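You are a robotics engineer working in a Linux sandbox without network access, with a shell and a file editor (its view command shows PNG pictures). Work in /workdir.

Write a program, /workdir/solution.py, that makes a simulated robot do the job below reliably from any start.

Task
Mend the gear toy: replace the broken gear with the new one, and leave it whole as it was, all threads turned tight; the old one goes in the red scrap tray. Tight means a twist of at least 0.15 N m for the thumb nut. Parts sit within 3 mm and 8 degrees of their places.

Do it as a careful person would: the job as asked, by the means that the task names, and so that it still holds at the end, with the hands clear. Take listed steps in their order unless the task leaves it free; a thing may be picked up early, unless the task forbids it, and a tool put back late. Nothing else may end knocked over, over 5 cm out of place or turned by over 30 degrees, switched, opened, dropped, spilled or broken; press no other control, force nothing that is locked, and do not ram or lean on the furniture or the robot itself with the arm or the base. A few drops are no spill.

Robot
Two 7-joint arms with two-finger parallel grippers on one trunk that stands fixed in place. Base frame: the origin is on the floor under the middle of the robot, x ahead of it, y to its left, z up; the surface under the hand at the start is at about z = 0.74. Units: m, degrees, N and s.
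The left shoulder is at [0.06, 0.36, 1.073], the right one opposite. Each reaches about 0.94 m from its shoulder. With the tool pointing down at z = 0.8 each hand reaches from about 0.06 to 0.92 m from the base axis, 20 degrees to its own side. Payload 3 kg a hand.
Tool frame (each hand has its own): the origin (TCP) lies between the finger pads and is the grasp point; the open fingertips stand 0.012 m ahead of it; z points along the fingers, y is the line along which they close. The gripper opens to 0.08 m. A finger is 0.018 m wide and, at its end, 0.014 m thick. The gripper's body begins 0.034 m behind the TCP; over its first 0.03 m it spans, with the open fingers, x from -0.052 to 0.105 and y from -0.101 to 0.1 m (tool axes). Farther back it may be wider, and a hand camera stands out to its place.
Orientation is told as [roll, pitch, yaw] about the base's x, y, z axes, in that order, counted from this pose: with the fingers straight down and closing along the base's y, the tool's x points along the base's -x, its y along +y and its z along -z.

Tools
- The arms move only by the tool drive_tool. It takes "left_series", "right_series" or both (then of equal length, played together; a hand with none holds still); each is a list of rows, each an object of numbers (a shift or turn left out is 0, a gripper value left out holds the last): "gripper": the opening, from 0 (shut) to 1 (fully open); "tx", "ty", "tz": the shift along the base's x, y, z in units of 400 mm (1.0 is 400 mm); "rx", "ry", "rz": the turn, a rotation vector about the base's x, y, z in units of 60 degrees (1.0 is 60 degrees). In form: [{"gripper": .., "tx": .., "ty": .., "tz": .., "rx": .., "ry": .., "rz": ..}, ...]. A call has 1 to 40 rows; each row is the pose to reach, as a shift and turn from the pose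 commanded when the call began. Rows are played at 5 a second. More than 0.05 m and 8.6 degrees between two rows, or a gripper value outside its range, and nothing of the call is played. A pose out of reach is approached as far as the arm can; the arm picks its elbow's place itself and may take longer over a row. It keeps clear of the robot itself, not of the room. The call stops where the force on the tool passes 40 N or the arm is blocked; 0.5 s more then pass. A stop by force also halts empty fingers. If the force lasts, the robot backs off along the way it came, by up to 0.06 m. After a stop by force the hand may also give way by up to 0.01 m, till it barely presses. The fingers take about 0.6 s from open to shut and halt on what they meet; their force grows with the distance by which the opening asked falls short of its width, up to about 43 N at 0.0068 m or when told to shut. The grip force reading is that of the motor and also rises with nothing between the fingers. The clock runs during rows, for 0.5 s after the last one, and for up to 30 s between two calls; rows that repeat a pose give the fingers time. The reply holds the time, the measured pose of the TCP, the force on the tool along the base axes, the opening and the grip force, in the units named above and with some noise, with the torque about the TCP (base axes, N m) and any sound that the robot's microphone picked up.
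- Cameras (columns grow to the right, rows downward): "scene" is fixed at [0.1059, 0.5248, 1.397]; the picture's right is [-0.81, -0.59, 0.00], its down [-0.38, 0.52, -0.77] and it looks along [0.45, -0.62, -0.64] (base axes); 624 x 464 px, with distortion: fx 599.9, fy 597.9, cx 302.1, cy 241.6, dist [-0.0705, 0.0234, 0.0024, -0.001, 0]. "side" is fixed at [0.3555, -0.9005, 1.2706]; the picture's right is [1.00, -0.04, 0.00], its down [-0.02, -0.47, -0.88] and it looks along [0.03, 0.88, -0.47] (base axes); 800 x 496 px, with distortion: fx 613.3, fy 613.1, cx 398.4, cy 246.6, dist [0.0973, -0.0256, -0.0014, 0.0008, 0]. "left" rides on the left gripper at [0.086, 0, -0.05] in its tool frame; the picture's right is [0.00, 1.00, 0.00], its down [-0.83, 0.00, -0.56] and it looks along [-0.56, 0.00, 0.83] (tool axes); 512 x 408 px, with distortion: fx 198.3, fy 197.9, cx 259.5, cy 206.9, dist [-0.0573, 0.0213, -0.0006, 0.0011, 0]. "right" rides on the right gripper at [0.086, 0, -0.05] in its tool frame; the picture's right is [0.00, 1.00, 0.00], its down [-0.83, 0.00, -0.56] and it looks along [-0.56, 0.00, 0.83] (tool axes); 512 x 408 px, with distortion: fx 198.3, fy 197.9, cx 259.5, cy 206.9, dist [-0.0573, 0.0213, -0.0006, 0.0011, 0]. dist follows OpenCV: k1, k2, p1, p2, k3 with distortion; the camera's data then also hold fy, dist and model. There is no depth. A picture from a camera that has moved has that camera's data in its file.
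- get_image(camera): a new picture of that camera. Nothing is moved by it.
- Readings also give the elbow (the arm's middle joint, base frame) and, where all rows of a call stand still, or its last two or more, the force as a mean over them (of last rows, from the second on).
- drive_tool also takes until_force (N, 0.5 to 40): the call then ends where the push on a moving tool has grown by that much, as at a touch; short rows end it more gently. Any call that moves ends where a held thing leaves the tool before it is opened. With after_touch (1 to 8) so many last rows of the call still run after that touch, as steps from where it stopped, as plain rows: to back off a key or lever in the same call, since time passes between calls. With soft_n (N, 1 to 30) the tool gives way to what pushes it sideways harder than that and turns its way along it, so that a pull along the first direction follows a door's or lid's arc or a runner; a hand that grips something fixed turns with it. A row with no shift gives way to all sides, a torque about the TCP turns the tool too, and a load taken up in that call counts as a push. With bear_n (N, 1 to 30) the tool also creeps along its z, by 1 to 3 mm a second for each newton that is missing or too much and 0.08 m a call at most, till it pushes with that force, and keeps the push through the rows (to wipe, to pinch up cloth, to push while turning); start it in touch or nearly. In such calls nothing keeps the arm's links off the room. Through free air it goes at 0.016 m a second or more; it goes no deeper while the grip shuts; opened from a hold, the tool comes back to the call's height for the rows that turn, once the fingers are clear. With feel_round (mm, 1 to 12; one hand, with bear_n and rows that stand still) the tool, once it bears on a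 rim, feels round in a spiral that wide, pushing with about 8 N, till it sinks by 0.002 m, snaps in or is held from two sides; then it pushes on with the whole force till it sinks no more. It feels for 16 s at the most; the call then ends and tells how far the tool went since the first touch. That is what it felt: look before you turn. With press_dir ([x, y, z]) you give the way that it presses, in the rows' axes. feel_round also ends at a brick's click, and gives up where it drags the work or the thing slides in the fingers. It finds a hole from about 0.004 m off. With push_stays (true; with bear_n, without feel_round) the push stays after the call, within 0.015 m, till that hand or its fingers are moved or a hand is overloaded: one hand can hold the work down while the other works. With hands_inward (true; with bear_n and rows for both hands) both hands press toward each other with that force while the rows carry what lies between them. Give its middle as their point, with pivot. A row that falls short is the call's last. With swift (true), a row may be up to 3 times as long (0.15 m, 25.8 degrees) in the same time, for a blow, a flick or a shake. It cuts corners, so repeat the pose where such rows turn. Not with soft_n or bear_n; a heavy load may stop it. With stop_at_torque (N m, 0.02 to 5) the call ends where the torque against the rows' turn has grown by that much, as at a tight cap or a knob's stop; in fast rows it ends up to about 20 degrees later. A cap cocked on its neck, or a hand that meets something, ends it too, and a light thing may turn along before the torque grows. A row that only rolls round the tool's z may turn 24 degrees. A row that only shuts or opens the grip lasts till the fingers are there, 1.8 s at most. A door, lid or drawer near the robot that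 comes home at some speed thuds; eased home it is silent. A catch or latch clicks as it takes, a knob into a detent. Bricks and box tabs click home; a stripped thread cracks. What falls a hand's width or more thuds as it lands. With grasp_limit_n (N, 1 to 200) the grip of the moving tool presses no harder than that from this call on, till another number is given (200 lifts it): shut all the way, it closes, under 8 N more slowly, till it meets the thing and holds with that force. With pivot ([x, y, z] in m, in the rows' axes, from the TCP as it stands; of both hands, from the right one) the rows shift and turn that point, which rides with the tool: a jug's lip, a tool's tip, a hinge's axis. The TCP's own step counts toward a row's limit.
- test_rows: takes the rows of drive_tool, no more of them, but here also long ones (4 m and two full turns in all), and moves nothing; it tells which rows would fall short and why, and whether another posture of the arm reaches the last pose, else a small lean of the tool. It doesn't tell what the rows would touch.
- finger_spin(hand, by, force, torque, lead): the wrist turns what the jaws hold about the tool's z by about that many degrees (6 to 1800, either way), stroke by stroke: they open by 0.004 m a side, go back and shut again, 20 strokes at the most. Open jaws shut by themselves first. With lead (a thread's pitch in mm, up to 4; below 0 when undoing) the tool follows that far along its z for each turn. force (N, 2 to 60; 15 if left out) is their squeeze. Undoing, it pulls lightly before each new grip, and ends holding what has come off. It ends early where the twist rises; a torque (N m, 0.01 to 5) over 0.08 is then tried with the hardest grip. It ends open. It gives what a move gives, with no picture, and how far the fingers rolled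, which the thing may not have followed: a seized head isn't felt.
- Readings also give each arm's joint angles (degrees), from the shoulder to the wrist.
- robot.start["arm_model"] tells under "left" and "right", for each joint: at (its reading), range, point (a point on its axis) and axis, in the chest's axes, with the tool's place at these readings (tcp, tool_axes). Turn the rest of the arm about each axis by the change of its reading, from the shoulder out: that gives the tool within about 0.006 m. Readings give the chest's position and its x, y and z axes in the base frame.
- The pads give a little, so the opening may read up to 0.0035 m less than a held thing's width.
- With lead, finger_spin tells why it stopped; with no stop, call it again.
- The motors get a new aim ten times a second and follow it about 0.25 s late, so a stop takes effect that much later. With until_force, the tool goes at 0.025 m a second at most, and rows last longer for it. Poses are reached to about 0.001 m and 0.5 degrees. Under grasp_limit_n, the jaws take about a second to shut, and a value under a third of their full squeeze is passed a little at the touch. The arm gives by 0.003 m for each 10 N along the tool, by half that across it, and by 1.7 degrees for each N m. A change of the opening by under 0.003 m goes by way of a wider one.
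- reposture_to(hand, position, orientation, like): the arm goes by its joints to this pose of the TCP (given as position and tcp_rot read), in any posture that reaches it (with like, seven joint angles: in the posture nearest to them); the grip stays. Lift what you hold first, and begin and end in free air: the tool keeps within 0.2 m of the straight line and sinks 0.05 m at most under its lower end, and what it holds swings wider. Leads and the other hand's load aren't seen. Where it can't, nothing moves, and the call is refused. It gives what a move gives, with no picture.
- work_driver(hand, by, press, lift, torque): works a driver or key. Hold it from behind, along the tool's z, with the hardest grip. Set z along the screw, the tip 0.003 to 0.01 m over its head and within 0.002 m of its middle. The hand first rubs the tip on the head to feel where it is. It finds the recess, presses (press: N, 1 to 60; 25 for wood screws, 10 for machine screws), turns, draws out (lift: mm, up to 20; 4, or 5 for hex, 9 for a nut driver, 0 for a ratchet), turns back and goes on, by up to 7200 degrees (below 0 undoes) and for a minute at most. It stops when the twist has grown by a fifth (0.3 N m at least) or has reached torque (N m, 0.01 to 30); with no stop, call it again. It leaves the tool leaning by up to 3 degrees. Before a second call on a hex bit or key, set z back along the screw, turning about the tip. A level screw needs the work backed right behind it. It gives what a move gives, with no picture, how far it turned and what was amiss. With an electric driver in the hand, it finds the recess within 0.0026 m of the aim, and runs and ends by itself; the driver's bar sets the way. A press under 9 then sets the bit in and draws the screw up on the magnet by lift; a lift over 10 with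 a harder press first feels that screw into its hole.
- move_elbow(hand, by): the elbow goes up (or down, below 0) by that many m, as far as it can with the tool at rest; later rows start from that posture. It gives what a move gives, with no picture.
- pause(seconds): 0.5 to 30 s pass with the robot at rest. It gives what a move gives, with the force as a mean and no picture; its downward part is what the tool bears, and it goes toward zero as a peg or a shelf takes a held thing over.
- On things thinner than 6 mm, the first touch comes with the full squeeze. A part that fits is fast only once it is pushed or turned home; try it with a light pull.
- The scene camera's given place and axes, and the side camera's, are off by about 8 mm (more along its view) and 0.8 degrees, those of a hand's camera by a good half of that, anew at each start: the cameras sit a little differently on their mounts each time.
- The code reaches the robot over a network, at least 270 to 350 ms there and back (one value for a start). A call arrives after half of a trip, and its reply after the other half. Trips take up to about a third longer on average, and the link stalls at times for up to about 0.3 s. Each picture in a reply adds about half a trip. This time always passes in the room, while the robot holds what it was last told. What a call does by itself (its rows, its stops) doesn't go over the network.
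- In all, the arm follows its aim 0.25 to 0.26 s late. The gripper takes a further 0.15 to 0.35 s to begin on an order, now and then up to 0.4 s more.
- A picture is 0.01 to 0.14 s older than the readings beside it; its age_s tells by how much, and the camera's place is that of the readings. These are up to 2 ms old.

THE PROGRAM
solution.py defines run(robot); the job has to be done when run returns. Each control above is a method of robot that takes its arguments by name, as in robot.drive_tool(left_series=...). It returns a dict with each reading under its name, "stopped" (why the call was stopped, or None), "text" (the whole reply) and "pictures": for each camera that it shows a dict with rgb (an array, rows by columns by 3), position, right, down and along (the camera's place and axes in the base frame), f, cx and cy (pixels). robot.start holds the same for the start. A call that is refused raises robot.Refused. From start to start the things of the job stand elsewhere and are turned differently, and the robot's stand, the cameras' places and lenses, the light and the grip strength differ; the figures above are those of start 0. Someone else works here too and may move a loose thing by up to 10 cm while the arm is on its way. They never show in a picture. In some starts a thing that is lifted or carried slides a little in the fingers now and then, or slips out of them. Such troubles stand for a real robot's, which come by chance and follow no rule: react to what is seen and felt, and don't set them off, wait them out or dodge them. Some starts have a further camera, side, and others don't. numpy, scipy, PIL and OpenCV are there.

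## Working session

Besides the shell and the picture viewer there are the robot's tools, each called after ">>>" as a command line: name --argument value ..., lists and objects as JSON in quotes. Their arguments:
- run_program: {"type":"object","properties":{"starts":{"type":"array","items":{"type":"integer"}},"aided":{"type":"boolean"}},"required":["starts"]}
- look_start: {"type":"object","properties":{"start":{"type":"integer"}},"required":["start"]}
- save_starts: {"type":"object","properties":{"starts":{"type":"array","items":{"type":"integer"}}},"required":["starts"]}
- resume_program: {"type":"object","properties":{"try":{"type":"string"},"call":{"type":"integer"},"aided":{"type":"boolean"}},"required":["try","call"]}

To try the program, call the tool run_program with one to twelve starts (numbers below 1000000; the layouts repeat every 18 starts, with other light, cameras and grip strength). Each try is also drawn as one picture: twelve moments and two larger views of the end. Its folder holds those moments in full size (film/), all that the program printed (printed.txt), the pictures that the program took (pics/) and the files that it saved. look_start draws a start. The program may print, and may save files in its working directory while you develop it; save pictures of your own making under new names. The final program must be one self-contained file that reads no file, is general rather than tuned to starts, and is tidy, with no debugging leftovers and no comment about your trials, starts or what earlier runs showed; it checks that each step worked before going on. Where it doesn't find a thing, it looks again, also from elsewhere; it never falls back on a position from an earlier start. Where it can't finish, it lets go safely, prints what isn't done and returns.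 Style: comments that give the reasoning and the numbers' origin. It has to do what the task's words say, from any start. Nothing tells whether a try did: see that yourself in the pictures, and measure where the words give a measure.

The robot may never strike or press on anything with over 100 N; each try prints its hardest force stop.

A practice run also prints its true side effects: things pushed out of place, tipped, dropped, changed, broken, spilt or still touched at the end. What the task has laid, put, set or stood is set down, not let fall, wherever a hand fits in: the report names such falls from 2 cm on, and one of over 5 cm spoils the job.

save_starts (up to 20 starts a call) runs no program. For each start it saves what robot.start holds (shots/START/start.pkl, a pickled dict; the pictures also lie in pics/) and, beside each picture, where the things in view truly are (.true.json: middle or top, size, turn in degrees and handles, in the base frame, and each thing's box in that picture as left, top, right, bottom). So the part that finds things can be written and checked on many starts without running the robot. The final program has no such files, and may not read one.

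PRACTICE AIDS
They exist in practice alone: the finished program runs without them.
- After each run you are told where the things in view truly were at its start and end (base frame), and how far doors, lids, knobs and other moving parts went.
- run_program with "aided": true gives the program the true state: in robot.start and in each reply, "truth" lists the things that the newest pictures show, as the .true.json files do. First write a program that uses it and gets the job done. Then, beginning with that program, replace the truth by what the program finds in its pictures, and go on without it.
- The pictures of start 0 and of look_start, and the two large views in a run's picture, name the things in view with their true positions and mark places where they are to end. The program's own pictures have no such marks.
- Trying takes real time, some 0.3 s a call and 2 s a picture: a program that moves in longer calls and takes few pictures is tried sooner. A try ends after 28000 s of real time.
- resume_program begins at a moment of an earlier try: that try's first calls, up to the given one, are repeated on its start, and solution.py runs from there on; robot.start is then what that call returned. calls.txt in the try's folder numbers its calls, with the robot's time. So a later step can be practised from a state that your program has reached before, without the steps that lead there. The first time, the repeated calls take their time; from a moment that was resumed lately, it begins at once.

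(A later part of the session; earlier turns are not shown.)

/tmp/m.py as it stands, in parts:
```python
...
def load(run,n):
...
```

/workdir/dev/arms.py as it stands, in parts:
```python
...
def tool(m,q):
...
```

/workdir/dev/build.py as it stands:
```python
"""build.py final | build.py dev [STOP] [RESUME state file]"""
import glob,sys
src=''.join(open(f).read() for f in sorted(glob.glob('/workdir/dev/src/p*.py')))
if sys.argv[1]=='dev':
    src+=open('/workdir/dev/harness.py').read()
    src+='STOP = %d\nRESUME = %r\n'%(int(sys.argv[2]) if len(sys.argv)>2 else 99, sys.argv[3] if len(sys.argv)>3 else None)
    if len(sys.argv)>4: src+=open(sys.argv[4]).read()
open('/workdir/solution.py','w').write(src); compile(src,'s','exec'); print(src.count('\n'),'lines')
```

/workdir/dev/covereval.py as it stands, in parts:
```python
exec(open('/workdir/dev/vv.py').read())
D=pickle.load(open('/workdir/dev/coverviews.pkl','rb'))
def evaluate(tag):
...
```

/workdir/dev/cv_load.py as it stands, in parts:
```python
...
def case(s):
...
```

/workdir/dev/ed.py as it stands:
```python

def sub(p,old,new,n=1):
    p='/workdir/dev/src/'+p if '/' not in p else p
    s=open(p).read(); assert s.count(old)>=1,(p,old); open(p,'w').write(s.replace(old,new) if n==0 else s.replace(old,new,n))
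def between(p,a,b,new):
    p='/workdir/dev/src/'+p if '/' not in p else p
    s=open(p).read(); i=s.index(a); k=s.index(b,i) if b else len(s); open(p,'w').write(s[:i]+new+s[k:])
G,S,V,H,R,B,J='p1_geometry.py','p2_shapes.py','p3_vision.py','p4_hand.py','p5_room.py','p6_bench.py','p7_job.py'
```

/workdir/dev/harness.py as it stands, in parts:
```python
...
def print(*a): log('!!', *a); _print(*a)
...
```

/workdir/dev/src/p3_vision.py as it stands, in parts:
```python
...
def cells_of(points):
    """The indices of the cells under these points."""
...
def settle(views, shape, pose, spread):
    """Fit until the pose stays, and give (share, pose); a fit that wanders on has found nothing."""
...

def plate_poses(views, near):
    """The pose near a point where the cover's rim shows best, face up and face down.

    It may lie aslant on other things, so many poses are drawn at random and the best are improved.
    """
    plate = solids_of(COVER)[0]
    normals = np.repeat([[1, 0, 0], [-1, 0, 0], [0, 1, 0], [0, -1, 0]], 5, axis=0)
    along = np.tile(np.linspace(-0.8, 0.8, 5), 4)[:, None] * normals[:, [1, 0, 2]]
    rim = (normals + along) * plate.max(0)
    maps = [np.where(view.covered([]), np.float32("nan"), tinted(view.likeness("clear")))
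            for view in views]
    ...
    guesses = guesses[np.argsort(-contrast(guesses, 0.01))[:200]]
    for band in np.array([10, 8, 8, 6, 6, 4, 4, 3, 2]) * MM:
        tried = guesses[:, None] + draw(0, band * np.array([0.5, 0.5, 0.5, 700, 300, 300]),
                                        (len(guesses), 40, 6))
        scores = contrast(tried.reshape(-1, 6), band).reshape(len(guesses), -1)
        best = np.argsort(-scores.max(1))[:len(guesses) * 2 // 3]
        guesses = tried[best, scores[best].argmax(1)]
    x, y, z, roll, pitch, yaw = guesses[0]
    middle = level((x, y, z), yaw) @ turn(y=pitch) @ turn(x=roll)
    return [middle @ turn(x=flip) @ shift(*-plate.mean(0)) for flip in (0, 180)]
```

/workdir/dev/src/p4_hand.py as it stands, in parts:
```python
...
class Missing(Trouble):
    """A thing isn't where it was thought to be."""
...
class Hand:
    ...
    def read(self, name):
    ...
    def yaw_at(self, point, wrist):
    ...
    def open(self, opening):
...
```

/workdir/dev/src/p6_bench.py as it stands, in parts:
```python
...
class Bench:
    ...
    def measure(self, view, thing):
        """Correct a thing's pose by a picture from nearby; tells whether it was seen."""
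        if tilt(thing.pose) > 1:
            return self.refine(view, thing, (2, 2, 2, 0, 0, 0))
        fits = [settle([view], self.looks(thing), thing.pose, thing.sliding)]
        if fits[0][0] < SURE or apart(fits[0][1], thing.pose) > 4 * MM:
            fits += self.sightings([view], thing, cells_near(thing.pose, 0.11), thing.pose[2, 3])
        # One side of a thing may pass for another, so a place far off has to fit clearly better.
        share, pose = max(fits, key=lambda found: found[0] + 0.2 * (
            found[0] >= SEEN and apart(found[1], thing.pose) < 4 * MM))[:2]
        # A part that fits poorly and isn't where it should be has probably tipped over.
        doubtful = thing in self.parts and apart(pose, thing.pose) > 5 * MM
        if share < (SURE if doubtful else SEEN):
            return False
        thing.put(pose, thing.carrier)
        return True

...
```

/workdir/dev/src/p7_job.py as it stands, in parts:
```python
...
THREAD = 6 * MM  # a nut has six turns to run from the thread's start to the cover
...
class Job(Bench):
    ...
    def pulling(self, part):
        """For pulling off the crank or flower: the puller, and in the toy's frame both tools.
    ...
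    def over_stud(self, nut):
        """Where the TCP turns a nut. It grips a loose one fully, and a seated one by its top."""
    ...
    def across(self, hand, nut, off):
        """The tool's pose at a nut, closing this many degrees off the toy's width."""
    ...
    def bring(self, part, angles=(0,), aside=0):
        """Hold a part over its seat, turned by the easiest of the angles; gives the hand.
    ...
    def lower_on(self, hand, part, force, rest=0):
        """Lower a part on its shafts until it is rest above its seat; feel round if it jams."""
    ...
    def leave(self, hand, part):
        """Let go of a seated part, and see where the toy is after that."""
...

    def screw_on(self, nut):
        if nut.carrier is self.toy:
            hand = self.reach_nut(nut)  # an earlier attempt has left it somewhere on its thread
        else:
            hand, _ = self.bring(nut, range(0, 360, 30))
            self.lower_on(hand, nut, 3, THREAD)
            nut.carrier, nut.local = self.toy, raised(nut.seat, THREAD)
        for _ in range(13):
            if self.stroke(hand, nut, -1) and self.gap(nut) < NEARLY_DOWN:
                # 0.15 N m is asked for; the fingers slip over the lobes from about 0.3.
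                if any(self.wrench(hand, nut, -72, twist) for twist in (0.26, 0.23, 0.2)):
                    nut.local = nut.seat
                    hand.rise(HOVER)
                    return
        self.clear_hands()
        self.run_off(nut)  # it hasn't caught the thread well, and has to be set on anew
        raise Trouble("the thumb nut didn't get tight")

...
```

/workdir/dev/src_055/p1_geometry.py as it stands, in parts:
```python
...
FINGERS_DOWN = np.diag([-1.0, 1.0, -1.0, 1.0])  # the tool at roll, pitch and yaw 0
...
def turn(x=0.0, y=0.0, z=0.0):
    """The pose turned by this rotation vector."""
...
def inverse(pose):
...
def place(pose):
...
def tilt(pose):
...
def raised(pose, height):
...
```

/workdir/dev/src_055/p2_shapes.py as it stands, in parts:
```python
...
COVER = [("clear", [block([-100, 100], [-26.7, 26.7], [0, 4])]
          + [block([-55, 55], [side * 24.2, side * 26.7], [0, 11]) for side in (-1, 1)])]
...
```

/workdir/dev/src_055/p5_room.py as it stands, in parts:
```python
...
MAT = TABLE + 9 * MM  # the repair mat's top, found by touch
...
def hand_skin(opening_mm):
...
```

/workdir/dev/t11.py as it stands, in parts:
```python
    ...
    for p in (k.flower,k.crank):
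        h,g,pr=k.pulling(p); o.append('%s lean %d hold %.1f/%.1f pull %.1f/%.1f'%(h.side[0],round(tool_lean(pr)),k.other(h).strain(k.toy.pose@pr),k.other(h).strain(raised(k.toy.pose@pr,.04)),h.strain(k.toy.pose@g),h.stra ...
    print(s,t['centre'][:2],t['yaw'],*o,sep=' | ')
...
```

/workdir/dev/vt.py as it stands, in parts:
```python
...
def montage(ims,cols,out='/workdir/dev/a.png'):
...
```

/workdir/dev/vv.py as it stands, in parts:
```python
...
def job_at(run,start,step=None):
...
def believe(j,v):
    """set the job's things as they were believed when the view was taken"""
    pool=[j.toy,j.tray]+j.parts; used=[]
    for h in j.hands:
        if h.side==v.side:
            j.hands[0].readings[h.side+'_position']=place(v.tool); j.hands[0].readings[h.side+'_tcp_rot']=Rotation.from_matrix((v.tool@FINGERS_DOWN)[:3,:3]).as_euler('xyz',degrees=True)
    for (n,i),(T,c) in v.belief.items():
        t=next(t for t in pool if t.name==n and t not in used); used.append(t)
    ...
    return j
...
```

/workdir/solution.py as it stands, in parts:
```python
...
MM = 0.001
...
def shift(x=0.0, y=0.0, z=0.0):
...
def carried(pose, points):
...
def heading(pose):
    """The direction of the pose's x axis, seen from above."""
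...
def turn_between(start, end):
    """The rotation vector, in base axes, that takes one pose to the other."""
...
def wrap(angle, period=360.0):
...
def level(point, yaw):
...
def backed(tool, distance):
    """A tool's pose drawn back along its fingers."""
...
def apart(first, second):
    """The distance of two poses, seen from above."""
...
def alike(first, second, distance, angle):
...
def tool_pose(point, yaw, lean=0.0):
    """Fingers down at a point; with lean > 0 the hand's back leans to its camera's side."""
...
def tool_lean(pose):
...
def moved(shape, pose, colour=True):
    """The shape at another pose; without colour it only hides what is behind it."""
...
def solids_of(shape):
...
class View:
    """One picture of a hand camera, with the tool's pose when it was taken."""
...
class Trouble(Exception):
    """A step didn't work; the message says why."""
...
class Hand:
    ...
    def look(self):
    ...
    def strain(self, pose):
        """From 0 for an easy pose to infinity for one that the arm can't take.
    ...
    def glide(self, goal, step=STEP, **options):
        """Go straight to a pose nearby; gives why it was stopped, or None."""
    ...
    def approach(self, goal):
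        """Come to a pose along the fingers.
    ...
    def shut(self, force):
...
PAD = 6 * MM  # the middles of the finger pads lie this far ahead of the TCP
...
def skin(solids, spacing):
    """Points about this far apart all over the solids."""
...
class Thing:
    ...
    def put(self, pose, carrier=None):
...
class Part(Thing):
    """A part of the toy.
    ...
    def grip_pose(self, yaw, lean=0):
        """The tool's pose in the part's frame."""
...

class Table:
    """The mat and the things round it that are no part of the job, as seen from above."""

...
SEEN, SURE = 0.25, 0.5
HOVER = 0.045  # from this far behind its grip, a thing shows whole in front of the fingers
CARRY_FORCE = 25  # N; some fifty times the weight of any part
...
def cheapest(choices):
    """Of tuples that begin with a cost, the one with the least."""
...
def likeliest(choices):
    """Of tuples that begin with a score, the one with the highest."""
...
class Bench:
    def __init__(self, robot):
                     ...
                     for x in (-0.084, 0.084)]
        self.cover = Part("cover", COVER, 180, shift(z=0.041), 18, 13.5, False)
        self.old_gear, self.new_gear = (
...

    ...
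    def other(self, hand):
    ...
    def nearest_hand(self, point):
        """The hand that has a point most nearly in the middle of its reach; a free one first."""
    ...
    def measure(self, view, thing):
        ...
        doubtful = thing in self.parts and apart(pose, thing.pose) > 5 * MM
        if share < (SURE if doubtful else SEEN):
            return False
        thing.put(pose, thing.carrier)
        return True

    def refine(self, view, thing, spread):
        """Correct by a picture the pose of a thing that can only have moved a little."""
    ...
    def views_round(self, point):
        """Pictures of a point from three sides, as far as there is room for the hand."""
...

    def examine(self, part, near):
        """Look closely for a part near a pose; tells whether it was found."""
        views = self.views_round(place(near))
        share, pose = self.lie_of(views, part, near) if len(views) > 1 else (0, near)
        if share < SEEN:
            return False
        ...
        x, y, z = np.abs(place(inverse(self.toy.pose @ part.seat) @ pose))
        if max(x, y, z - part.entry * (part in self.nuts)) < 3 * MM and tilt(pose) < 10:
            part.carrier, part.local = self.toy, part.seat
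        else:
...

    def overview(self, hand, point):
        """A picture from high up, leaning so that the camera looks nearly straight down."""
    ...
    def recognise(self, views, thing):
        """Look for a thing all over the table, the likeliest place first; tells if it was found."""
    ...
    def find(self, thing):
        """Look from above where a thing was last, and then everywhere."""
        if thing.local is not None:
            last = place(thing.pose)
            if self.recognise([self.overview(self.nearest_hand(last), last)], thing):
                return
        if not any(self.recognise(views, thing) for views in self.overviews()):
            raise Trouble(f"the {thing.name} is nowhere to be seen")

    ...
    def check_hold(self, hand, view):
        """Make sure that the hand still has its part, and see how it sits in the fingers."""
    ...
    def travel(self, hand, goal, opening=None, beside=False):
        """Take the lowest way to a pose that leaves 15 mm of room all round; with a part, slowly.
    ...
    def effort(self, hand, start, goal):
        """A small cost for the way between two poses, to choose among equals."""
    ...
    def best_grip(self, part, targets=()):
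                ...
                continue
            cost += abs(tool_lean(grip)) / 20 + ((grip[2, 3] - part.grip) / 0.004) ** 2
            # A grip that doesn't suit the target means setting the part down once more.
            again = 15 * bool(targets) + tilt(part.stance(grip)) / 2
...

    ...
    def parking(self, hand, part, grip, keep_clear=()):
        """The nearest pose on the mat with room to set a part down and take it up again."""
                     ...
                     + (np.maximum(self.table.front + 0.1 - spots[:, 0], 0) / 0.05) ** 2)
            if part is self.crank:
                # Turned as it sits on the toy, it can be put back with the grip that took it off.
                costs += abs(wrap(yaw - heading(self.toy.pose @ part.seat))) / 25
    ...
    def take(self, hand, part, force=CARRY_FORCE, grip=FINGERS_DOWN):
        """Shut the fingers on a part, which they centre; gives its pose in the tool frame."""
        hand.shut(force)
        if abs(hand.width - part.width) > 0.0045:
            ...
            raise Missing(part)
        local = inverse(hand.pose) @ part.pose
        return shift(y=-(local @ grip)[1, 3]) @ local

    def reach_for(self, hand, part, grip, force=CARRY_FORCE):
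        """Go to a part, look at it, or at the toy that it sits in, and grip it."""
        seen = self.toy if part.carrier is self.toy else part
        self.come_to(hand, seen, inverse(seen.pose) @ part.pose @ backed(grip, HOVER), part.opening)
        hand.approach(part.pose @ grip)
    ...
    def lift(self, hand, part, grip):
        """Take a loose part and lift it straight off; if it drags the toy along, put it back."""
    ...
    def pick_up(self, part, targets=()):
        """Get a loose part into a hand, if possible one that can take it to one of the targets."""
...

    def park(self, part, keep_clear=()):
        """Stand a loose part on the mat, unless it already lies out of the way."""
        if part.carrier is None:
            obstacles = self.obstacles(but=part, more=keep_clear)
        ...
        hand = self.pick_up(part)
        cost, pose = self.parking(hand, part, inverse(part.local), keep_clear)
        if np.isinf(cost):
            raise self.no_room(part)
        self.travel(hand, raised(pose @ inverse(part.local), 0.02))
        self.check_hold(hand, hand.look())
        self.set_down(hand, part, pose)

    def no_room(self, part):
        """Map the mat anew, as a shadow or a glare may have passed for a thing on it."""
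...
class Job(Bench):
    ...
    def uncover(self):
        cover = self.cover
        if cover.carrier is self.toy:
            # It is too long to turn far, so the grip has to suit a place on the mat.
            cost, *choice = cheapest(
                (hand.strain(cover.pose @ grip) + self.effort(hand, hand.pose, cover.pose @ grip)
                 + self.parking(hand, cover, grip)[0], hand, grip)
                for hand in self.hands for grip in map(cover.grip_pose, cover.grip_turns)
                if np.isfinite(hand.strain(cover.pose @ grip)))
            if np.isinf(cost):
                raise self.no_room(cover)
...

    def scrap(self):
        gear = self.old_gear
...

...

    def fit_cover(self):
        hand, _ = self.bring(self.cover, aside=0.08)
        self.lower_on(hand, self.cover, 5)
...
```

```bash
cd /workdir && cat > /tmp/t7.py <<'EOF'
exec(open('/workdir/dev/cv_load.py').read())
TR=pickle.load(open('/workdir/dev/covertrue.pkl','rb'))
rng=np.random.default_rng(1)
for s in (329,332):
    j,vs=case(s); ks=[k for k in vs if k>=250 and vs[k].tool[2,3]<0.9]
    for i in range(0,len(ks)-2,2):
        V=[vs[k] for k in ks[i:i+3]]
        if np.ptp([place(v.tool) for v in V],axis=0).max()>0.12: continue
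        c=np.mean([place(v.tool) for v in V],0)
        if np.linalg.norm(c[:2]-place(TR[s])[:2])>0.1: continue
        G=plate_poses(V,np.r_[c[:2],MAT]); G=G if s==332 else G[::-1]
        if tilt(G[0]@inverse(TR[s]))>90: G=G[::-1]
        txt=''
        for g in G:
            r=[settle(V,COVER,g@turn(x=a),(30,)*6) for a in (0,-5,5)]
            txt+=' | '+' '.join('%.2f(%+.0f)'%(sh,tilt(T)-tilt(TR[s]) if abs(tilt(T)-tilt(TR[s]))<90 else 180-tilt(T)-tilt(TR[s])) for sh,T in r)
        print(s,ks[i],''.join(v.side[0] for v in V),'guess roll err %.0f'%tilt(inverse(TR[s])@G[0]),txt)
EOF
python3 /tmp/t7.py
```

```text
329 250 lll guess roll err 3  | 0.45(-5) 0.45(-5) 0.46(-5) | 0.28(+9) 0.28(+9) 0.43(+1)
329 254 lll guess roll err 8  | 0.83(+0) 0.84(+0) 0.47(-6) | 0.26(+9) 0.27(+9) 0.26(+9)
329 258 lll guess roll err 6  | 0.57(-6) 0.57(-6) 0.58(-6) | 0.51(+6) 0.51(+6) 0.51(+6)
329 267 lll guess roll err 2  | 0.67(-1) 0.68(-3) 0.67(-1) | 0.28(+9) 0.48(+0) 0.28(+9)
329 271 lll guess roll err 5  | 0.46(+0) 0.46(-7) 0.46(+0) | 0.24(+10) 0.24(+10) 0.24(+10)
329 275 lll guess roll err 7  | 0.79(+0) 0.54(-5) 0.79(+0) | 0.51(+7) 0.52(+7) 0.52(+7)
329 284 lll guess roll err 4  | 0.38(-5) 0.36(-5) 0.37(-5) | 0.24(+10) 0.24(+10) 0.24(+10)
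329 288 lll guess roll err 3  | 0.48(+0) 0.47(+0) 0.39(-6) | 0.23(+9) 0.23(+9) 0.23(+9)
329 319 lll guess roll err 5  | 0.77(-1) 0.77(-0) 0.77(-1) | 0.29(+10) 0.29(+10) 0.29(+10)
329 323 lll guess roll err 7  | 0.80(-0) 0.45(-6) 0.84(-1) | 0.26(+10) 0.25(+10) 0.25(+10)
329 328 lll guess roll err 7  | 0.52(-6) 0.53(-6) 0.53(-6) | 0.48(+7) 0.48(+7) 0.48(+7)
329 337 lll guess roll err 5  | 0.78(-1) 0.79(-1) 0.78(-1) | 0.32(+9) 0.32(+10) 0.49(+1)
329 341 lll guess roll err 6  | 0.72(+0) 0.74(+0) 0.72(+0) | 0.22(+9) 0.22(+9) 0.23(+9)
329 345 lll guess roll err 4  | 0.51(-5) 0.51(-5) 0.79(+1) | 0.44(+7) 0.45(+7) 0.44(+7)
329 354 lll guess roll err 3  | 0.76(+0) 0.76(+0) 0.76(+0) | 0.19(+10) 0.17(+10) 0.36(+1)
332 254 lll guess roll err 0  | 0.81(+0) 0.81(+0) 0.80(+0) | 0.36(+0) 0.36(+0) 0.36(+0)
332 258 lll guess roll err 1  | 0.73(+0) 0.73(+0) 0.73(+0) | 0.38(+5) 0.37(+5) 0.36(+1)
332 269 llr guess roll err 1  | 0.50(+1) 0.50(+1) 0.50(+1) | 0.37(+1) 0.42(+1) 0.42(+1)
332 274 rrr guess roll err 3  | 0.67(+0) 0.66(+0) 0.67(+0) | 0.28(+8) 0.46(+0) 0.28(+8)
332 278 rrl guess roll err 1  | 0.38(-0) 0.38(-0) 0.38(-0) | 0.28(+6) 0.27(+6) 0.28(+6)
332 290 lrl guess roll err 0  | 0.56(-1) 0.56(-1) 0.55(-1) | 0.32(+1) 0.32(+1) 0.32(+1)
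332 306 lll guess roll err 1  | 0.71(+0) 0.71(+0) 0.71(+0) | 0.38(+1) 0.20(+7) 0.40(-1)
332 310 lll guess roll err 2  | 0.72(+0) 0.72(+0) 0.72(+0) | 0.44(-1) 0.44(-1) 0.44(-1)
332 317 lll guess roll err 4  | 0.73(+0) 0.73(+0) 0.73(+0) | 0.40(+1) 0.19(+7) 0.29(+5)
332 322 lll guess roll err 1  | 0.74(+0) 0.74(+0) 0.74(+0) | 0.38(+1) 0.28(+4) 0.38(+1)
332 332 lll guess roll err 3  | 0.77(+0) 0.77(+0) 0.77(+0) | 0.41(+1) 0.46(+0) 0.41(+1)
332 337 lrl guess roll err 2  | 0.57(-1) 0.57(-1) 0.57(-1) | 0.32(+0) 0.32(+0) 0.32(+0)
332 353 lll guess roll err 1  | 0.71(+0) 0.71(+0) 0.71(+0) | 0.40(+1) 0.40(+1) 0.40(+1)
```

```bash
cd /workdir && cat > /tmp/e3.py <<'EOF'
exec(open('/workdir/dev/ed.py').read())
# vision: one pose of the plate's middle
sub(V, '''def plate_poses(views, near):
    """The pose near a point where the cover's rim shows best, face up and face down.
''', '''def plate_pose(views, near):
    """The pose of the plate's middle, near a point, at which the cover's rim shows best.
''')
sub(V, '''    middle = level((x, y, z), yaw) @ turn(y=pitch) @ turn(x=roll)
    return [middle @ turn(x=flip) @ shift(*-plate.mean(0)) for flip in (0, 180)]
''', '''    return level((x, y, z), yaw) @ turn(y=pitch) @ turn(x=wrap(roll, 180))
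''')
sub(R, '''class Table:
''', '''class Cover(Part):
    """The cover. Lying face down, on its ribs, it counts as a standing part of another shape."""

    OVER = shift(z=0.011) @ turn(x=180)  # swaps its faces
    SHAPES = {False: COVER, True: moved(COVER, OVER)}

    def __init__(self):
        super().__init__("cover", COVER, 180, shift(z=0.041), 18, 13.5, False)
        self.face_down = False

    def set_face(self, down):
        self.face_down, self.shape = down, self.SHAPES[down]
        self.skin = skin(solids_of(self.shape), 4 * MM)

    def grips(self):
        """Anywhere along its ribs; if it lies aslant, the fingers need only follow part way."""
        for x, roll, yaw, back in itertools.product((0, -0.02, 0.02, -0.04, 0.04),
                                                    (0, -7, 7, -14, 14), (0, 180), (0, 0.003)):
            middle = shift(x, 0, self.grip - PAD) @ turn(x=roll)
            yield middle @ tool_pose((0, 0, PAD + back), yaw), self.width


class Table:
''')
sub(B, '''Part("cover", COVER, 180, shift(z=0.041), 18, 13.5, False)''', 'Cover()')
sub(B, '''        if share < (SURE if doubtful else SEEN):
            return False
''', '''        if share < (SURE if doubtful else SEEN):
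            return False
        if thing is self.cover and share < SURE + 0.1:
            if settle([view], thing.SHAPES[not thing.face_down], pose, thing.sliding)[0] > share + 0.1:
                return False
''')
sub(B, '''    def examine(self, part, near):
        """Look closely for a part near a pose; tells whether it was found."""
        views = self.views_round(place(near))
        share, pose = self.lie_of(views, part, near) if len(views) > 1 else (0, near)
''', '''    def lie_of_cover(self, views, cover, near):
        """The same for the cover, which is found by its rim; notes which face is up."""
        middle = plate_pose(views, place(near))
        if middle[:2, 0] @ cover.pose[:2, 0] < 0:
            middle = middle @ turn(z=180)
        share, pose, down = likeliest(
            (*settle(views, shape, middle @ turn(x=roll) @ shift(*-solids_of(shape)[0].mean(0)),
                     cover.tumbling), down)
            for down, shape in cover.SHAPES.items() for roll in (-4, 4))
        if share < SEEN + 0.08:  # the mat's and the toy's edges may make up that much of a rim
            return 0, near
        cover.set_face(down)
        flat = level((*place(pose)[:2], MAT), heading(pose))
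        return share, flat if alike(pose, flat, 3 * MM, 2.5) else pose

    def examine(self, part, near):
        """Look closely for a part near a pose; tells whether it was found."""
        views = self.views_round(place(near))
        lie_of = self.lie_of_cover if part is self.cover else self.lie_of
        share, pose = lie_of(views, part, near) if len(views) > 1 else (0, near)
''')
sub(B, '''        if max(x, y, z - part.entry * (part in self.nuts)) < 3 * MM and tilt(pose) < 10:
''', '''        upright = tilt(pose) < 10 and not (part is self.cover and part.face_down)
        if upright and max(x, y, z - part.entry * (part in self.nuts)) < 3 * MM:
''')
sub(B, '''        """Look from above where a thing was last, and then everywhere."""
''', '''        """Look where a thing was last, from above and from nearby, and then everywhere."""
''')
sub(B, '''            if self.recognise([self.overview(self.nearest_hand(last), last)], thing):
                return
''', '''            if (self.recognise([self.overview(self.nearest_hand(last), last)], thing)
                    or thing in self.parts and self.examine(thing, thing.pose)):
                return
''')
sub(B, '''            cost += abs(tool_lean(grip)) / 20 + ((grip[2, 3] - part.grip) / 0.004) ** 2
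''', '''            cost += (abs(tool_lean(grip)) / 20 + ((grip[2, 3] - part.grip) / 0.004) ** 2
                     + 40 * apart(grip, np.eye(4)) + 12 * abs(grip[2, 1]))
''')
sub(B, '''            if part is self.crank:
                # Turned as it sits on the toy,''', '''            if part in (self.crank, self.cover):
                # Turned as it sits on the toy,''')
sub(B, '''        """Shut the fingers on a part, which they centre; gives its pose in the tool frame."""
''', '''        """Shut the fingers on a part, which they centre and square; gives its pose in the tool."""
''')
sub(B, '''        local = inverse(hand.pose) @ part.pose
        return shift(y=-(local @ grip)[1, 3]) @ local
''', '''        local = inverse(hand.pose) @ part.pose
        if part is self.cover:
            askew = np.degrees(np.arcsin(local[1, 2]))
            local = shift(z=PAD) @ turn(x=-askew) @ shift(z=-PAD) @ local
            return shift(y=-local[1, 3]) @ local
        return shift(y=-(local @ grip)[1, 3]) @ local
''')
sub(B, '''    def park(self, part, keep_clear=()):
        """Stand a loose part on the mat, unless it already lies out of the way."""
''', '''    def cover_move(self):
        """How best to take the cover off, as (cost, its place on the mat, hand, grip).

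        It is too long to turn far, so the grip has to suit the place.
        """
        cover, choices = self.cover, []
        for hand, grip in itertools.product(self.hands, map(cover.grip_pose, cover.grip_turns)):
            start = cover.pose @ grip
            if np.isfinite(hand.strain(start)):
                cost, pose = self.parking(hand, cover, grip)
                cost += hand.strain(start) + self.effort(hand, hand.pose, start)
                choices.append((cost, pose, hand, grip))
        return cheapest(choices)

    def cover_lane(self):
        """While the cover is still to come off, the stretch of mat that it will be carried over."""
        cost, *move = self.cover_move() if self.cover.carrier is self.toy else (np.inf,)
        if np.isinf(cost):
            return []
        start = level((*place(self.cover.pose)[:2], MAT), heading(self.cover.pose))
        return list(np.linspace(*(carried(pose, self.cover.skin) for pose in (start, move[0])), 8))

    def park(self, part, keep_clear=()):
        """Stand a loose part on the mat, unless it already lies out of the way."""
''')
sub(B, '''        cost, pose = self.parking(hand, part, inverse(part.local), keep_clear)
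        if np.isinf(cost):
            raise self.no_room(part)
''', '''        cost, pose = self.parking(hand, part, inverse(part.local), keep_clear)
        if np.isinf(cost):
            raise self.no_room(part)
        lane = self.cover_lane()
        if lane:
            aside = self.parking(hand, part, inverse(part.local), [*keep_clear, *lane])
            _, pose = cheapest([aside, (cost + 5, pose)])
''')
between(J, '''        cover = self.cover
        if cover.carrier is self.toy:
            # It is too long''', '''    def scrap(self):''', '''        cover = self.cover
        if cover.carrier is self.toy:
            cost, *move = self.cover_move()
            if np.isinf(cost):
                raise self.no_room(cover)
            self.lift(move[1], cover, move[2])
        self.park(cover)

''')
sub(J, '''    def fit_cover(self):
''', '''    def turn_over(self, cover):
        """Pass the cover to the other hand, which takes it from its other face.

        The hands point at each other, high enough for the cover to hang upright between them.
        """
        def station(hand, lean=90):
            return tool_pose((0.45, 0.2 * hand.sign, 0.98), -90 * hand.sign, lean)

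        giver = self.pick_up(cover)
        taker = self.other(giver)
        self.travel(giver, station(giver))
        self.travel(taker, station(taker), cover.opening, beside=True)
        giver.glide(backed(giver.pose, -0.2), 0.025)
        self.check_hold(giver, giver.look())
        # The two pairs of fingers pass each other 40 mm apart.
        along = inverse(cover.local)[0, 3]
        beside = cover.pose @ cover.OVER @ shift(along - np.copysign(0.04, along))
        goal = min((beside @ cover.grip_pose(yaw) for yaw in cover.grip_turns),
                   key=lambda pose: np.linalg.norm(turn_between(taker.pose, pose)))
        taker.glide(backed(goal, HOVER))
        taker.approach(goal)
        taker.shut(CARRY_FORCE)
        if abs(taker.width - cover.width) < 0.0045:
            giver.open(cover.opening)
            cover.put(cover.pose @ cover.OVER, taker)
            cover.set_face(down=False)
        else:
            taker.open(cover.opening)
        for hand in sorted(self.hands, key=lambda hand: hand is cover.carrier):
            hand.glide(station(hand), 0.025)
            self.travel(hand, station(hand, 0), beside=True)
        if cover.face_down:
            raise Trouble("the other hand missed the cover")

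    def fit_cover(self):
        if self.cover.carrier is None:
            self.park(self.cover)  # if it has fallen on something, its face shows better lying flat
        if self.cover.face_down:
            self.turn_over(self.cover)
''')
EOF
python3 /tmp/e3.py && python3 dev/build.py final && awk 'length>100' solution.py
cat > /tmp/t8.py <<'EOF'
exec(open('/workdir/dev/covereval.py').read())
R=[]
for o in D:
    if o['held']: continue
    v=View.__new__(View); vars(v).update(o['v']); v.rgb=np.float32(v.rgb); v.maps={}
    a,T=settle([v],o['shape'],o['pose'],(30,30,0,0,0,30)); b,_=settle([v],Cover.SHAPES[True],T,(30,30,0,0,0,30)); R.append((a,b))
R=np.array(R); R=R[R[:,0]>0.2]; print('right',np.percentile(R[:,0],[0,10,50]),'wrong',np.percentile(R[:,1],[10,50,90,100]),'margin',np.percentile(R[:,0]-R[:,1],[0,10,50]))
evaluate('new')
EOF
python3 /tmp/t8.py
```

```text
2111 lines
            if settle([view], thing.SHAPES[not thing.face_down], pose, thing.sliding)[0] > share + 0.1:
right [0.61311806 0.73686948 0.80311642] wrong [0.54898253 0.60674386 0.64881049 0.6704229 ] margin [0.03525157 0.12308591 0.22695502]
new ('held', 5) 36 share min/10%/med 0.24 0.44 0.79 mean [-0.04 -0.1   0.34  0.01  0.46] sd [0.53 0.31 1.01 0.35 0.46] max [1.4 0.6 3.8 0.8 1.8]
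new ('held', 8) 36 share min/10%/med 0.27 0.48 0.72 mean [-0.25 -0.04  0.47 -0.14  0.56] sd [0.55 0.36 1.01 0.29 0.55] max [1.3 1.1 3.9 0.6 2.1]
new ('mat', 5) 36 share min/10%/med 0.71 0.75 0.81 mean [-0.08  0.    0.5  -0.03  0.  ] sd [0.6  0.33 0.   0.29 0.  ] max [2.3 0.9 0.5 0.6 0. ]
new ('mat', 8) 38 share min/10%/med 0.01 0.67 0.80 mean [ 1.19  0.88  0.5  -0.03  0.  ] sd [8.6  5.17 0.   0.31 0.  ] max [53.4 32.3  0.5  0.7  0. ]
```

```bash
cd /workdir && cat > /tmp/e4.py <<'EOF'
exec(open('/workdir/dev/ed.py').read())
between(B, '''        if thing is self.cover and share < SURE + 0.1:''', '''        thing.put(pose, thing.carrier)''', '')
sub(B, '''        cover.set_face(down)
        flat = level((*place(pose)[:2], MAT), heading(pose))
        return share, flat if alike(pose, flat, 3 * MM, 2.5) else pose
''', '''        flat = level((*place(pose)[:2], MAT), heading(pose))
        cover.set_face(down)
        cover.face_sure = alike(pose, flat, 3 * MM, 2.5)  # aslant, the faces may look much alike
        return share, flat if cover.face_sure else pose
''')
sub(R, '''        self.face_down = False

''', '''        self.face_down, self.face_sure = False, True

''')
between(J, '''    def fit_cover(self):''', '''    def screw_on(self, nut):''', '''    def fit_cover(self):
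        cover = self.cover
        if cover.carrier is self.toy:
            return  # it has fallen into its place
        if not cover.face_sure:
            self.park(cover)
            if not self.examine(cover, cover.pose):
                raise Missing(cover)
        if cover.face_down:
            self.turn_over(cover)
        hand, _ = self.bring(cover, aside=0.08)
        self.lower_on(hand, cover, 5)
        self.leave(hand, cover)

''')
EOF
python3 /tmp/e4.py; cat dev/build.py; cat > /tmp/lane.py <<'EOF'
exec(open('/workdir/dev/vv.py').read())
import re,sys
have={}
for d in sorted(glob.glob('runs/0[45]*/state01.pkl')):
    run,st=map(int,re.findall(r'\d+',d)[:2]); have[st%18]=(run,st)
ims=[]
for lay,(run,st) in sorted(have.items()):
    j=job_at(run,st,1); t0=time.time(); txt=[]
    class FH(Hand): pass
    def put(hand,T):
        hand.readings[hand.side+'_position']=place(T); hand.readings[hand.side+'_tcp_rot']=Rotation.from_matrix((T@FINGERS_DOWN)[:3,:3]).as_euler('xyz',degrees=True)
    im=np.dstack([np.uint8(j.table.free)*70+np.uint8(j.table.mat)*60]*3)
    for part in (j.flower,j.crank,j.nuts[1],j.nuts[0]):
        if part in j.nuts:
            hand=min(j.hands,key=lambda h:h.strain(j.across(h,part,-25))+apart(h.pose,j.across(h,part,-25)))
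            p=j.over_stud(part); T=tool_pose(p,hand.yaw_at(p,hand.sign*141)); part.local=raised(part.seat,THREAD); kc=()
        else:
            hand,grip,_=j.pulling(part); T=j.toy.pose@grip
            kc=[carried(j.toy.pose@tool,hand_skin(36)) for tool in j.pulling(j.crank)[1:]] if part is j.flower else ()
        part.local=inverse(T)@part.pose; part.carrier=hand; put(hand,raised(T,0.04))
        c0,p0=j.parking(hand,part,inverse(part.local),kc); lane=j.cover_lane()
        c1,p1=j.parking(hand,part,inverse(part.local),[*kc,*lane]) if lane else (np.inf,None)
        _,pose=cheapest([(c1,p1),(c0+5,p0)]); txt.append('%.1f/%.1f'%(c0,c1))
        put(hand,raised(pose@inverse(part.local),0.05)); part.put(level(place(pose),heading(pose)))
    c,pose,hand,grip=j.cover_move(); txt.append('cover %.1f d=%.2f turn %.0f'%(c,apart(pose,j.cover.pose),wrap(heading(pose)-heading(j.cover.pose)))); j.cover.put(pose)
    for t,col in ((j.toy,(0,160,0)),(j.tray,(0,0,200)),(j.cover,(255,200,150)),(j.flower,(200,150,255)),(j.crank,(0,220,255)),(j.nuts[0],(0,0,0)),(j.nuts[1],(0,0,0)),(j.new_gear,(0,130,255))):
        im[cells_of(carried(t.pose,t.skin))]=col
    im[cells_of(j.table.others)]=255
    im=np.ascontiguousarray(im[10:260,80:480][::-1,::-1]); cv2.putText(im,str(lay),(4,16),0,0.6,(0,255,255),1); ims.append(im)
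    print(lay,*txt,'%.0fs'%(time.time()-t0),flush=True)
montage(ims,4)
EOF
python3 /tmp/lane.py
```

```text
"""build.py final | build.py dev [STOP] [RESUME state file]"""
import glob,sys
src=''.join(open(f).read() for f in sorted(glob.glob('/workdir/dev/src/p*.py')))
if sys.argv[1]=='dev':
    src+=open('/workdir/dev/harness.py').read()
    src+='STOP = %d\nRESUME = %r\n'%(int(sys.argv[2]) if len(sys.argv)>2 else 99, sys.argv[3] if len(sys.argv)>3 else None)
    if len(sys.argv)>4: src+=open(sys.argv[4]).read()
open('/workdir/solution.py','w').write(src); compile(src,'s','exec'); print(src.count('\n'),'lines')
0 2.7/3.1 5.2/5.2 1.6/3.2 1.9/1.9 cover 2.4 d=0.14 turn 0 42s
1 2.7/2.7 3.3/3.3 1.5/2.6 2.1/3.3 cover 2.0 d=0.13 turn 0 31s
2 2.8/4.1 2.5/7.0 1.8/2.3 1.7/1.7 cover 3.3 d=0.24 turn 0 46s
3 2.6/2.6 3.1/3.1 1.3/2.1 2.6/2.6 cover 1.9 d=0.13 turn 0 23s
4 2.6/2.6 5.3/5.3 2.3/2.3 2.4/4.6 cover 3.1 d=0.14 turn -15 51s
5 2.6/2.6 2.5/2.5 2.2/2.5 1.7/2.3 cover 1.7 d=0.13 turn 0 22s
6 2.7/2.7 3.2/3.2 1.5/3.6 2.5/2.5 cover 2.1 d=0.16 turn 0 32s
7 2.7/3.9 5.6/9.0 2.9/2.9 1.8/2.3 cover 4.3 d=0.24 turn 0 120s
8 2.8/6.9 4.9/4.9 1.4/1.7 1.4/1.4 cover 2.4 d=0.18 turn 0 27s
9 2.5/2.6 2.9/2.9 1.3/1.3 2.8/2.8 cover 2.8 d=0.20 turn 0 22s
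10 2.6/2.9 3.7/3.7 2.0/2.9 2.1/2.1 cover 2.4 d=0.17 turn -0 45s
11 2.5/2.5 3.0/3.0 1.2/2.9 1.3/2.2 cover 3.2 d=0.13 turn 0 18s
12 2.8/2.8 4.2/4.2 1.4/1.4 2.2/2.5 cover 2.5 d=0.13 turn 0 21s
13 2.6/3.0 4.2/4.2 1.3/1.6 1.3/2.2 cover 1.9 d=0.13 turn 0 25s
14 2.6/2.6 2.7/2.7 1.2/1.7 2.0/2.8 cover 1.8 d=0.13 turn 0 20s
Still running in the background as job /tmp/bash_jobs.1000/866e9118a5e4 (pid 11703).
```

View /workdir/dev/a.png

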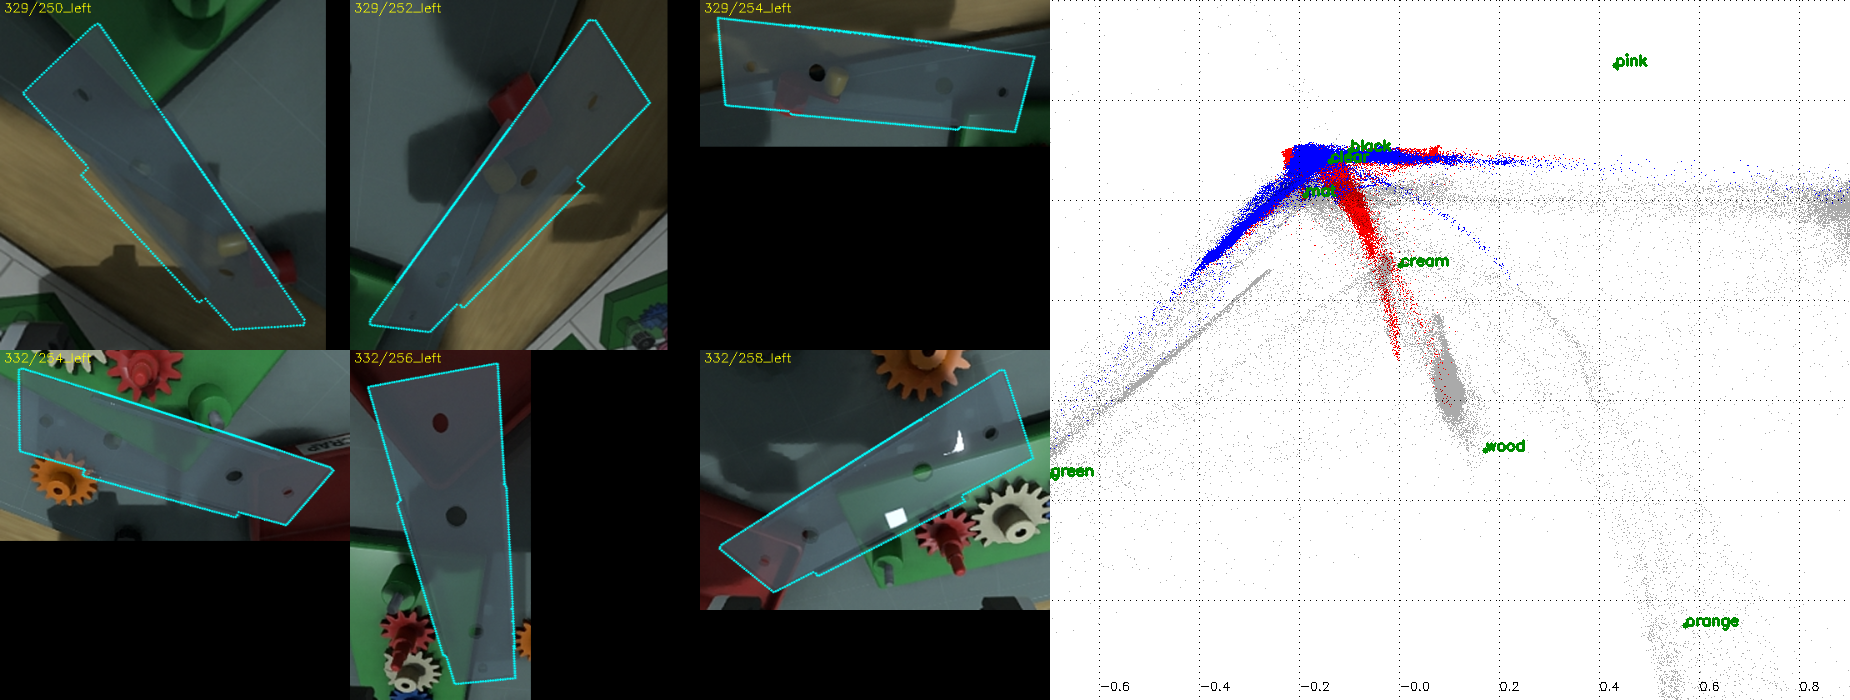

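```bash
tail -3 /tmp/bash_jobs.1000/866e9118a5e4/stdout
```

```text
15 2.6/2.6 4.3/4.3 1.5/3.3 2.3/3.3 cover 2.0 d=0.13 turn 0 33s
16 3.0/3.0 3.4/8.0 2.0/2.5 1.7/2.8 cover 2.0 d=0.13 turn 0 45s
17 2.5/2.5 1.9/3.9 1.8/2.2 1.9/2.7 cover 3.2 d=0.13 turn -15 34s
```

View /workdir/dev/a.png

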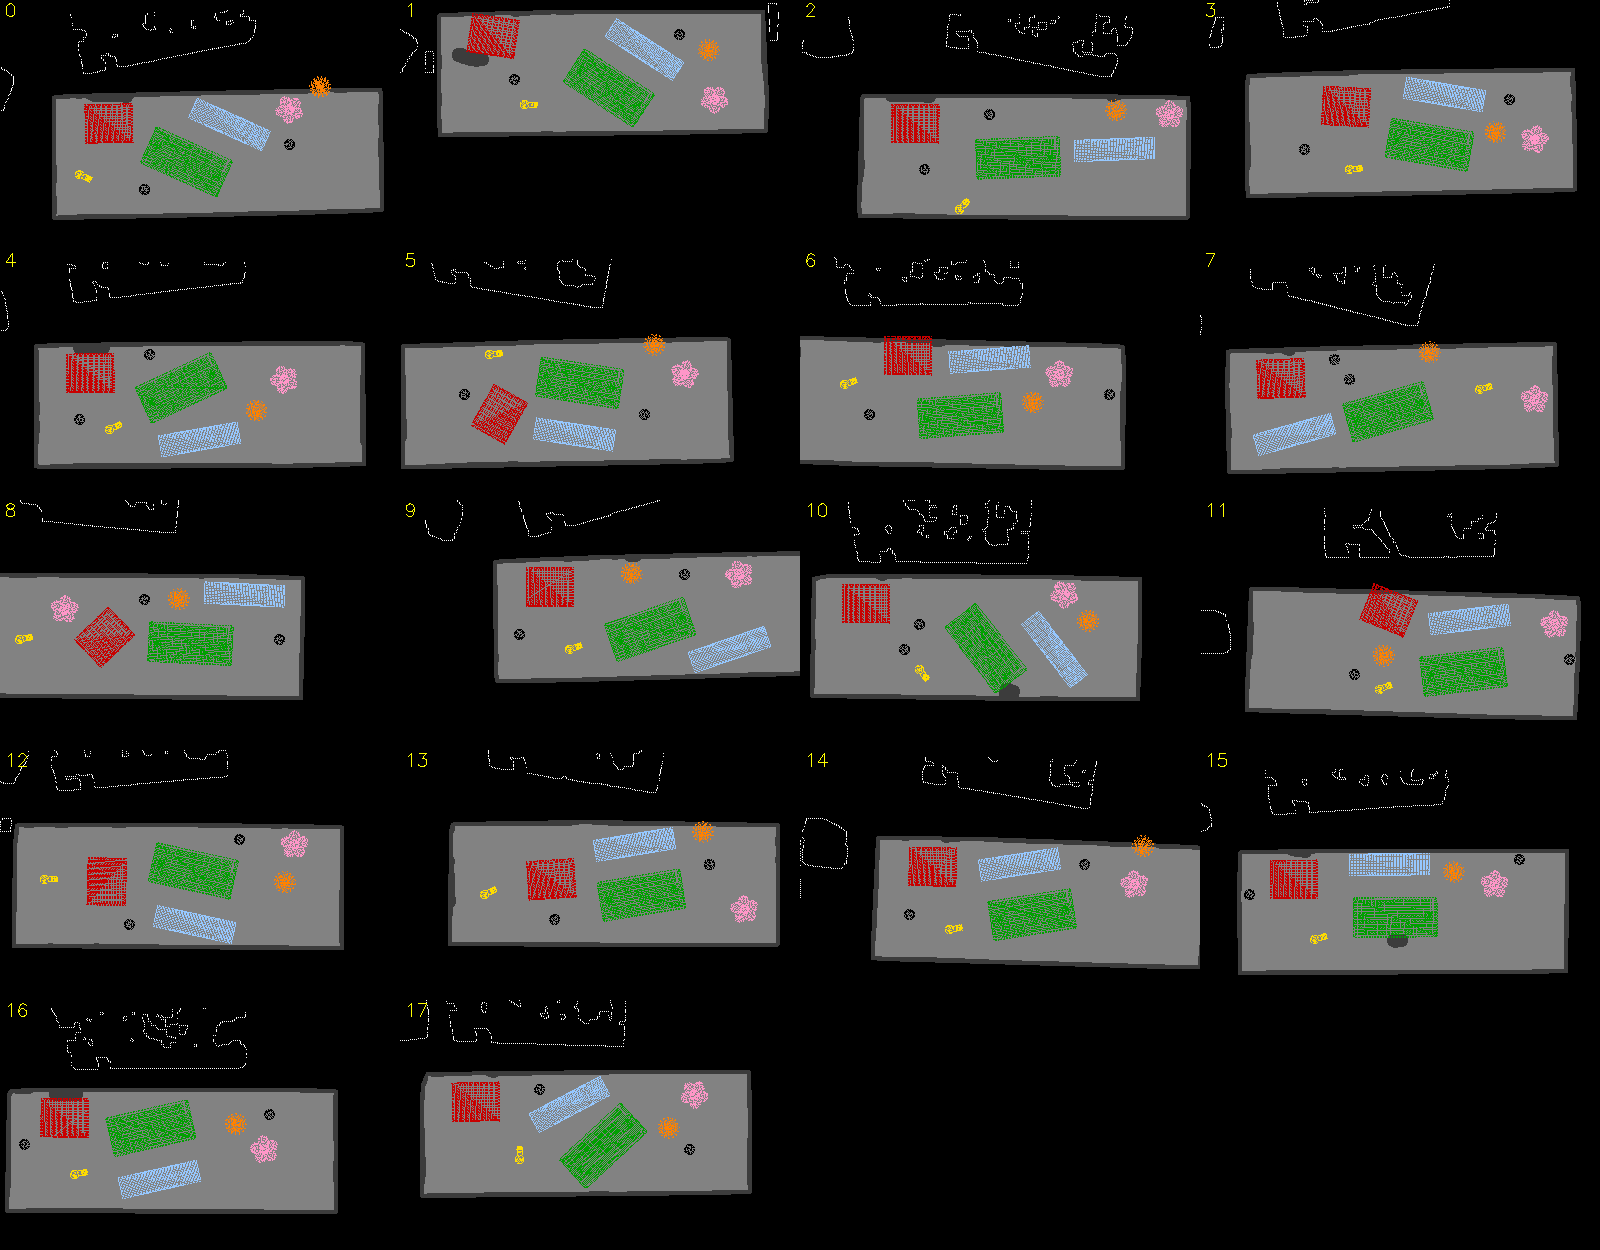

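```bash
cd /workdir && cat > /tmp/prof.py <<'EOF'
exec(open('/workdir/dev/vv.py').read())
import cProfile,pstats
j=job_at(46,115,1)
cProfile.run('r=j.cover_move()','/tmp/p.out'); pstats.Stats('/tmp/p.out').sort_stats('cumtime').print_stats(12)
EOF
python3 /tmp/prof.py | tail -18 | cut -c1-130
```

```text
   Ordered by: cumulative time
   List reduced from 158 to 12 due to restriction <12>

   ncalls  tottime  percall  cumtime  percall filename:lineno(function)
        1    0.000    0.000    0.550    0.550 {built-in method builtins.exec}
        1    0.000    0.000    0.550    0.550 <string>:1(<module>)
        1    0.000    0.000    0.550    0.550 <string>:533(cover_move)
        2    0.207    0.104    0.549    0.274 <string>:423(parking)
       63    0.108    0.002    0.254    0.004 <string>:29(cells_of)
       63    0.000    0.000    0.066    0.001 {method 'clip' of 'numpy.ndarray' objects}
       67    0.050    0.001    0.050    0.001 {method 'round' of 'numpy.ndarray' objects}
       13    0.000    0.000    0.034    0.003 <string>:375(awkwardness)
```

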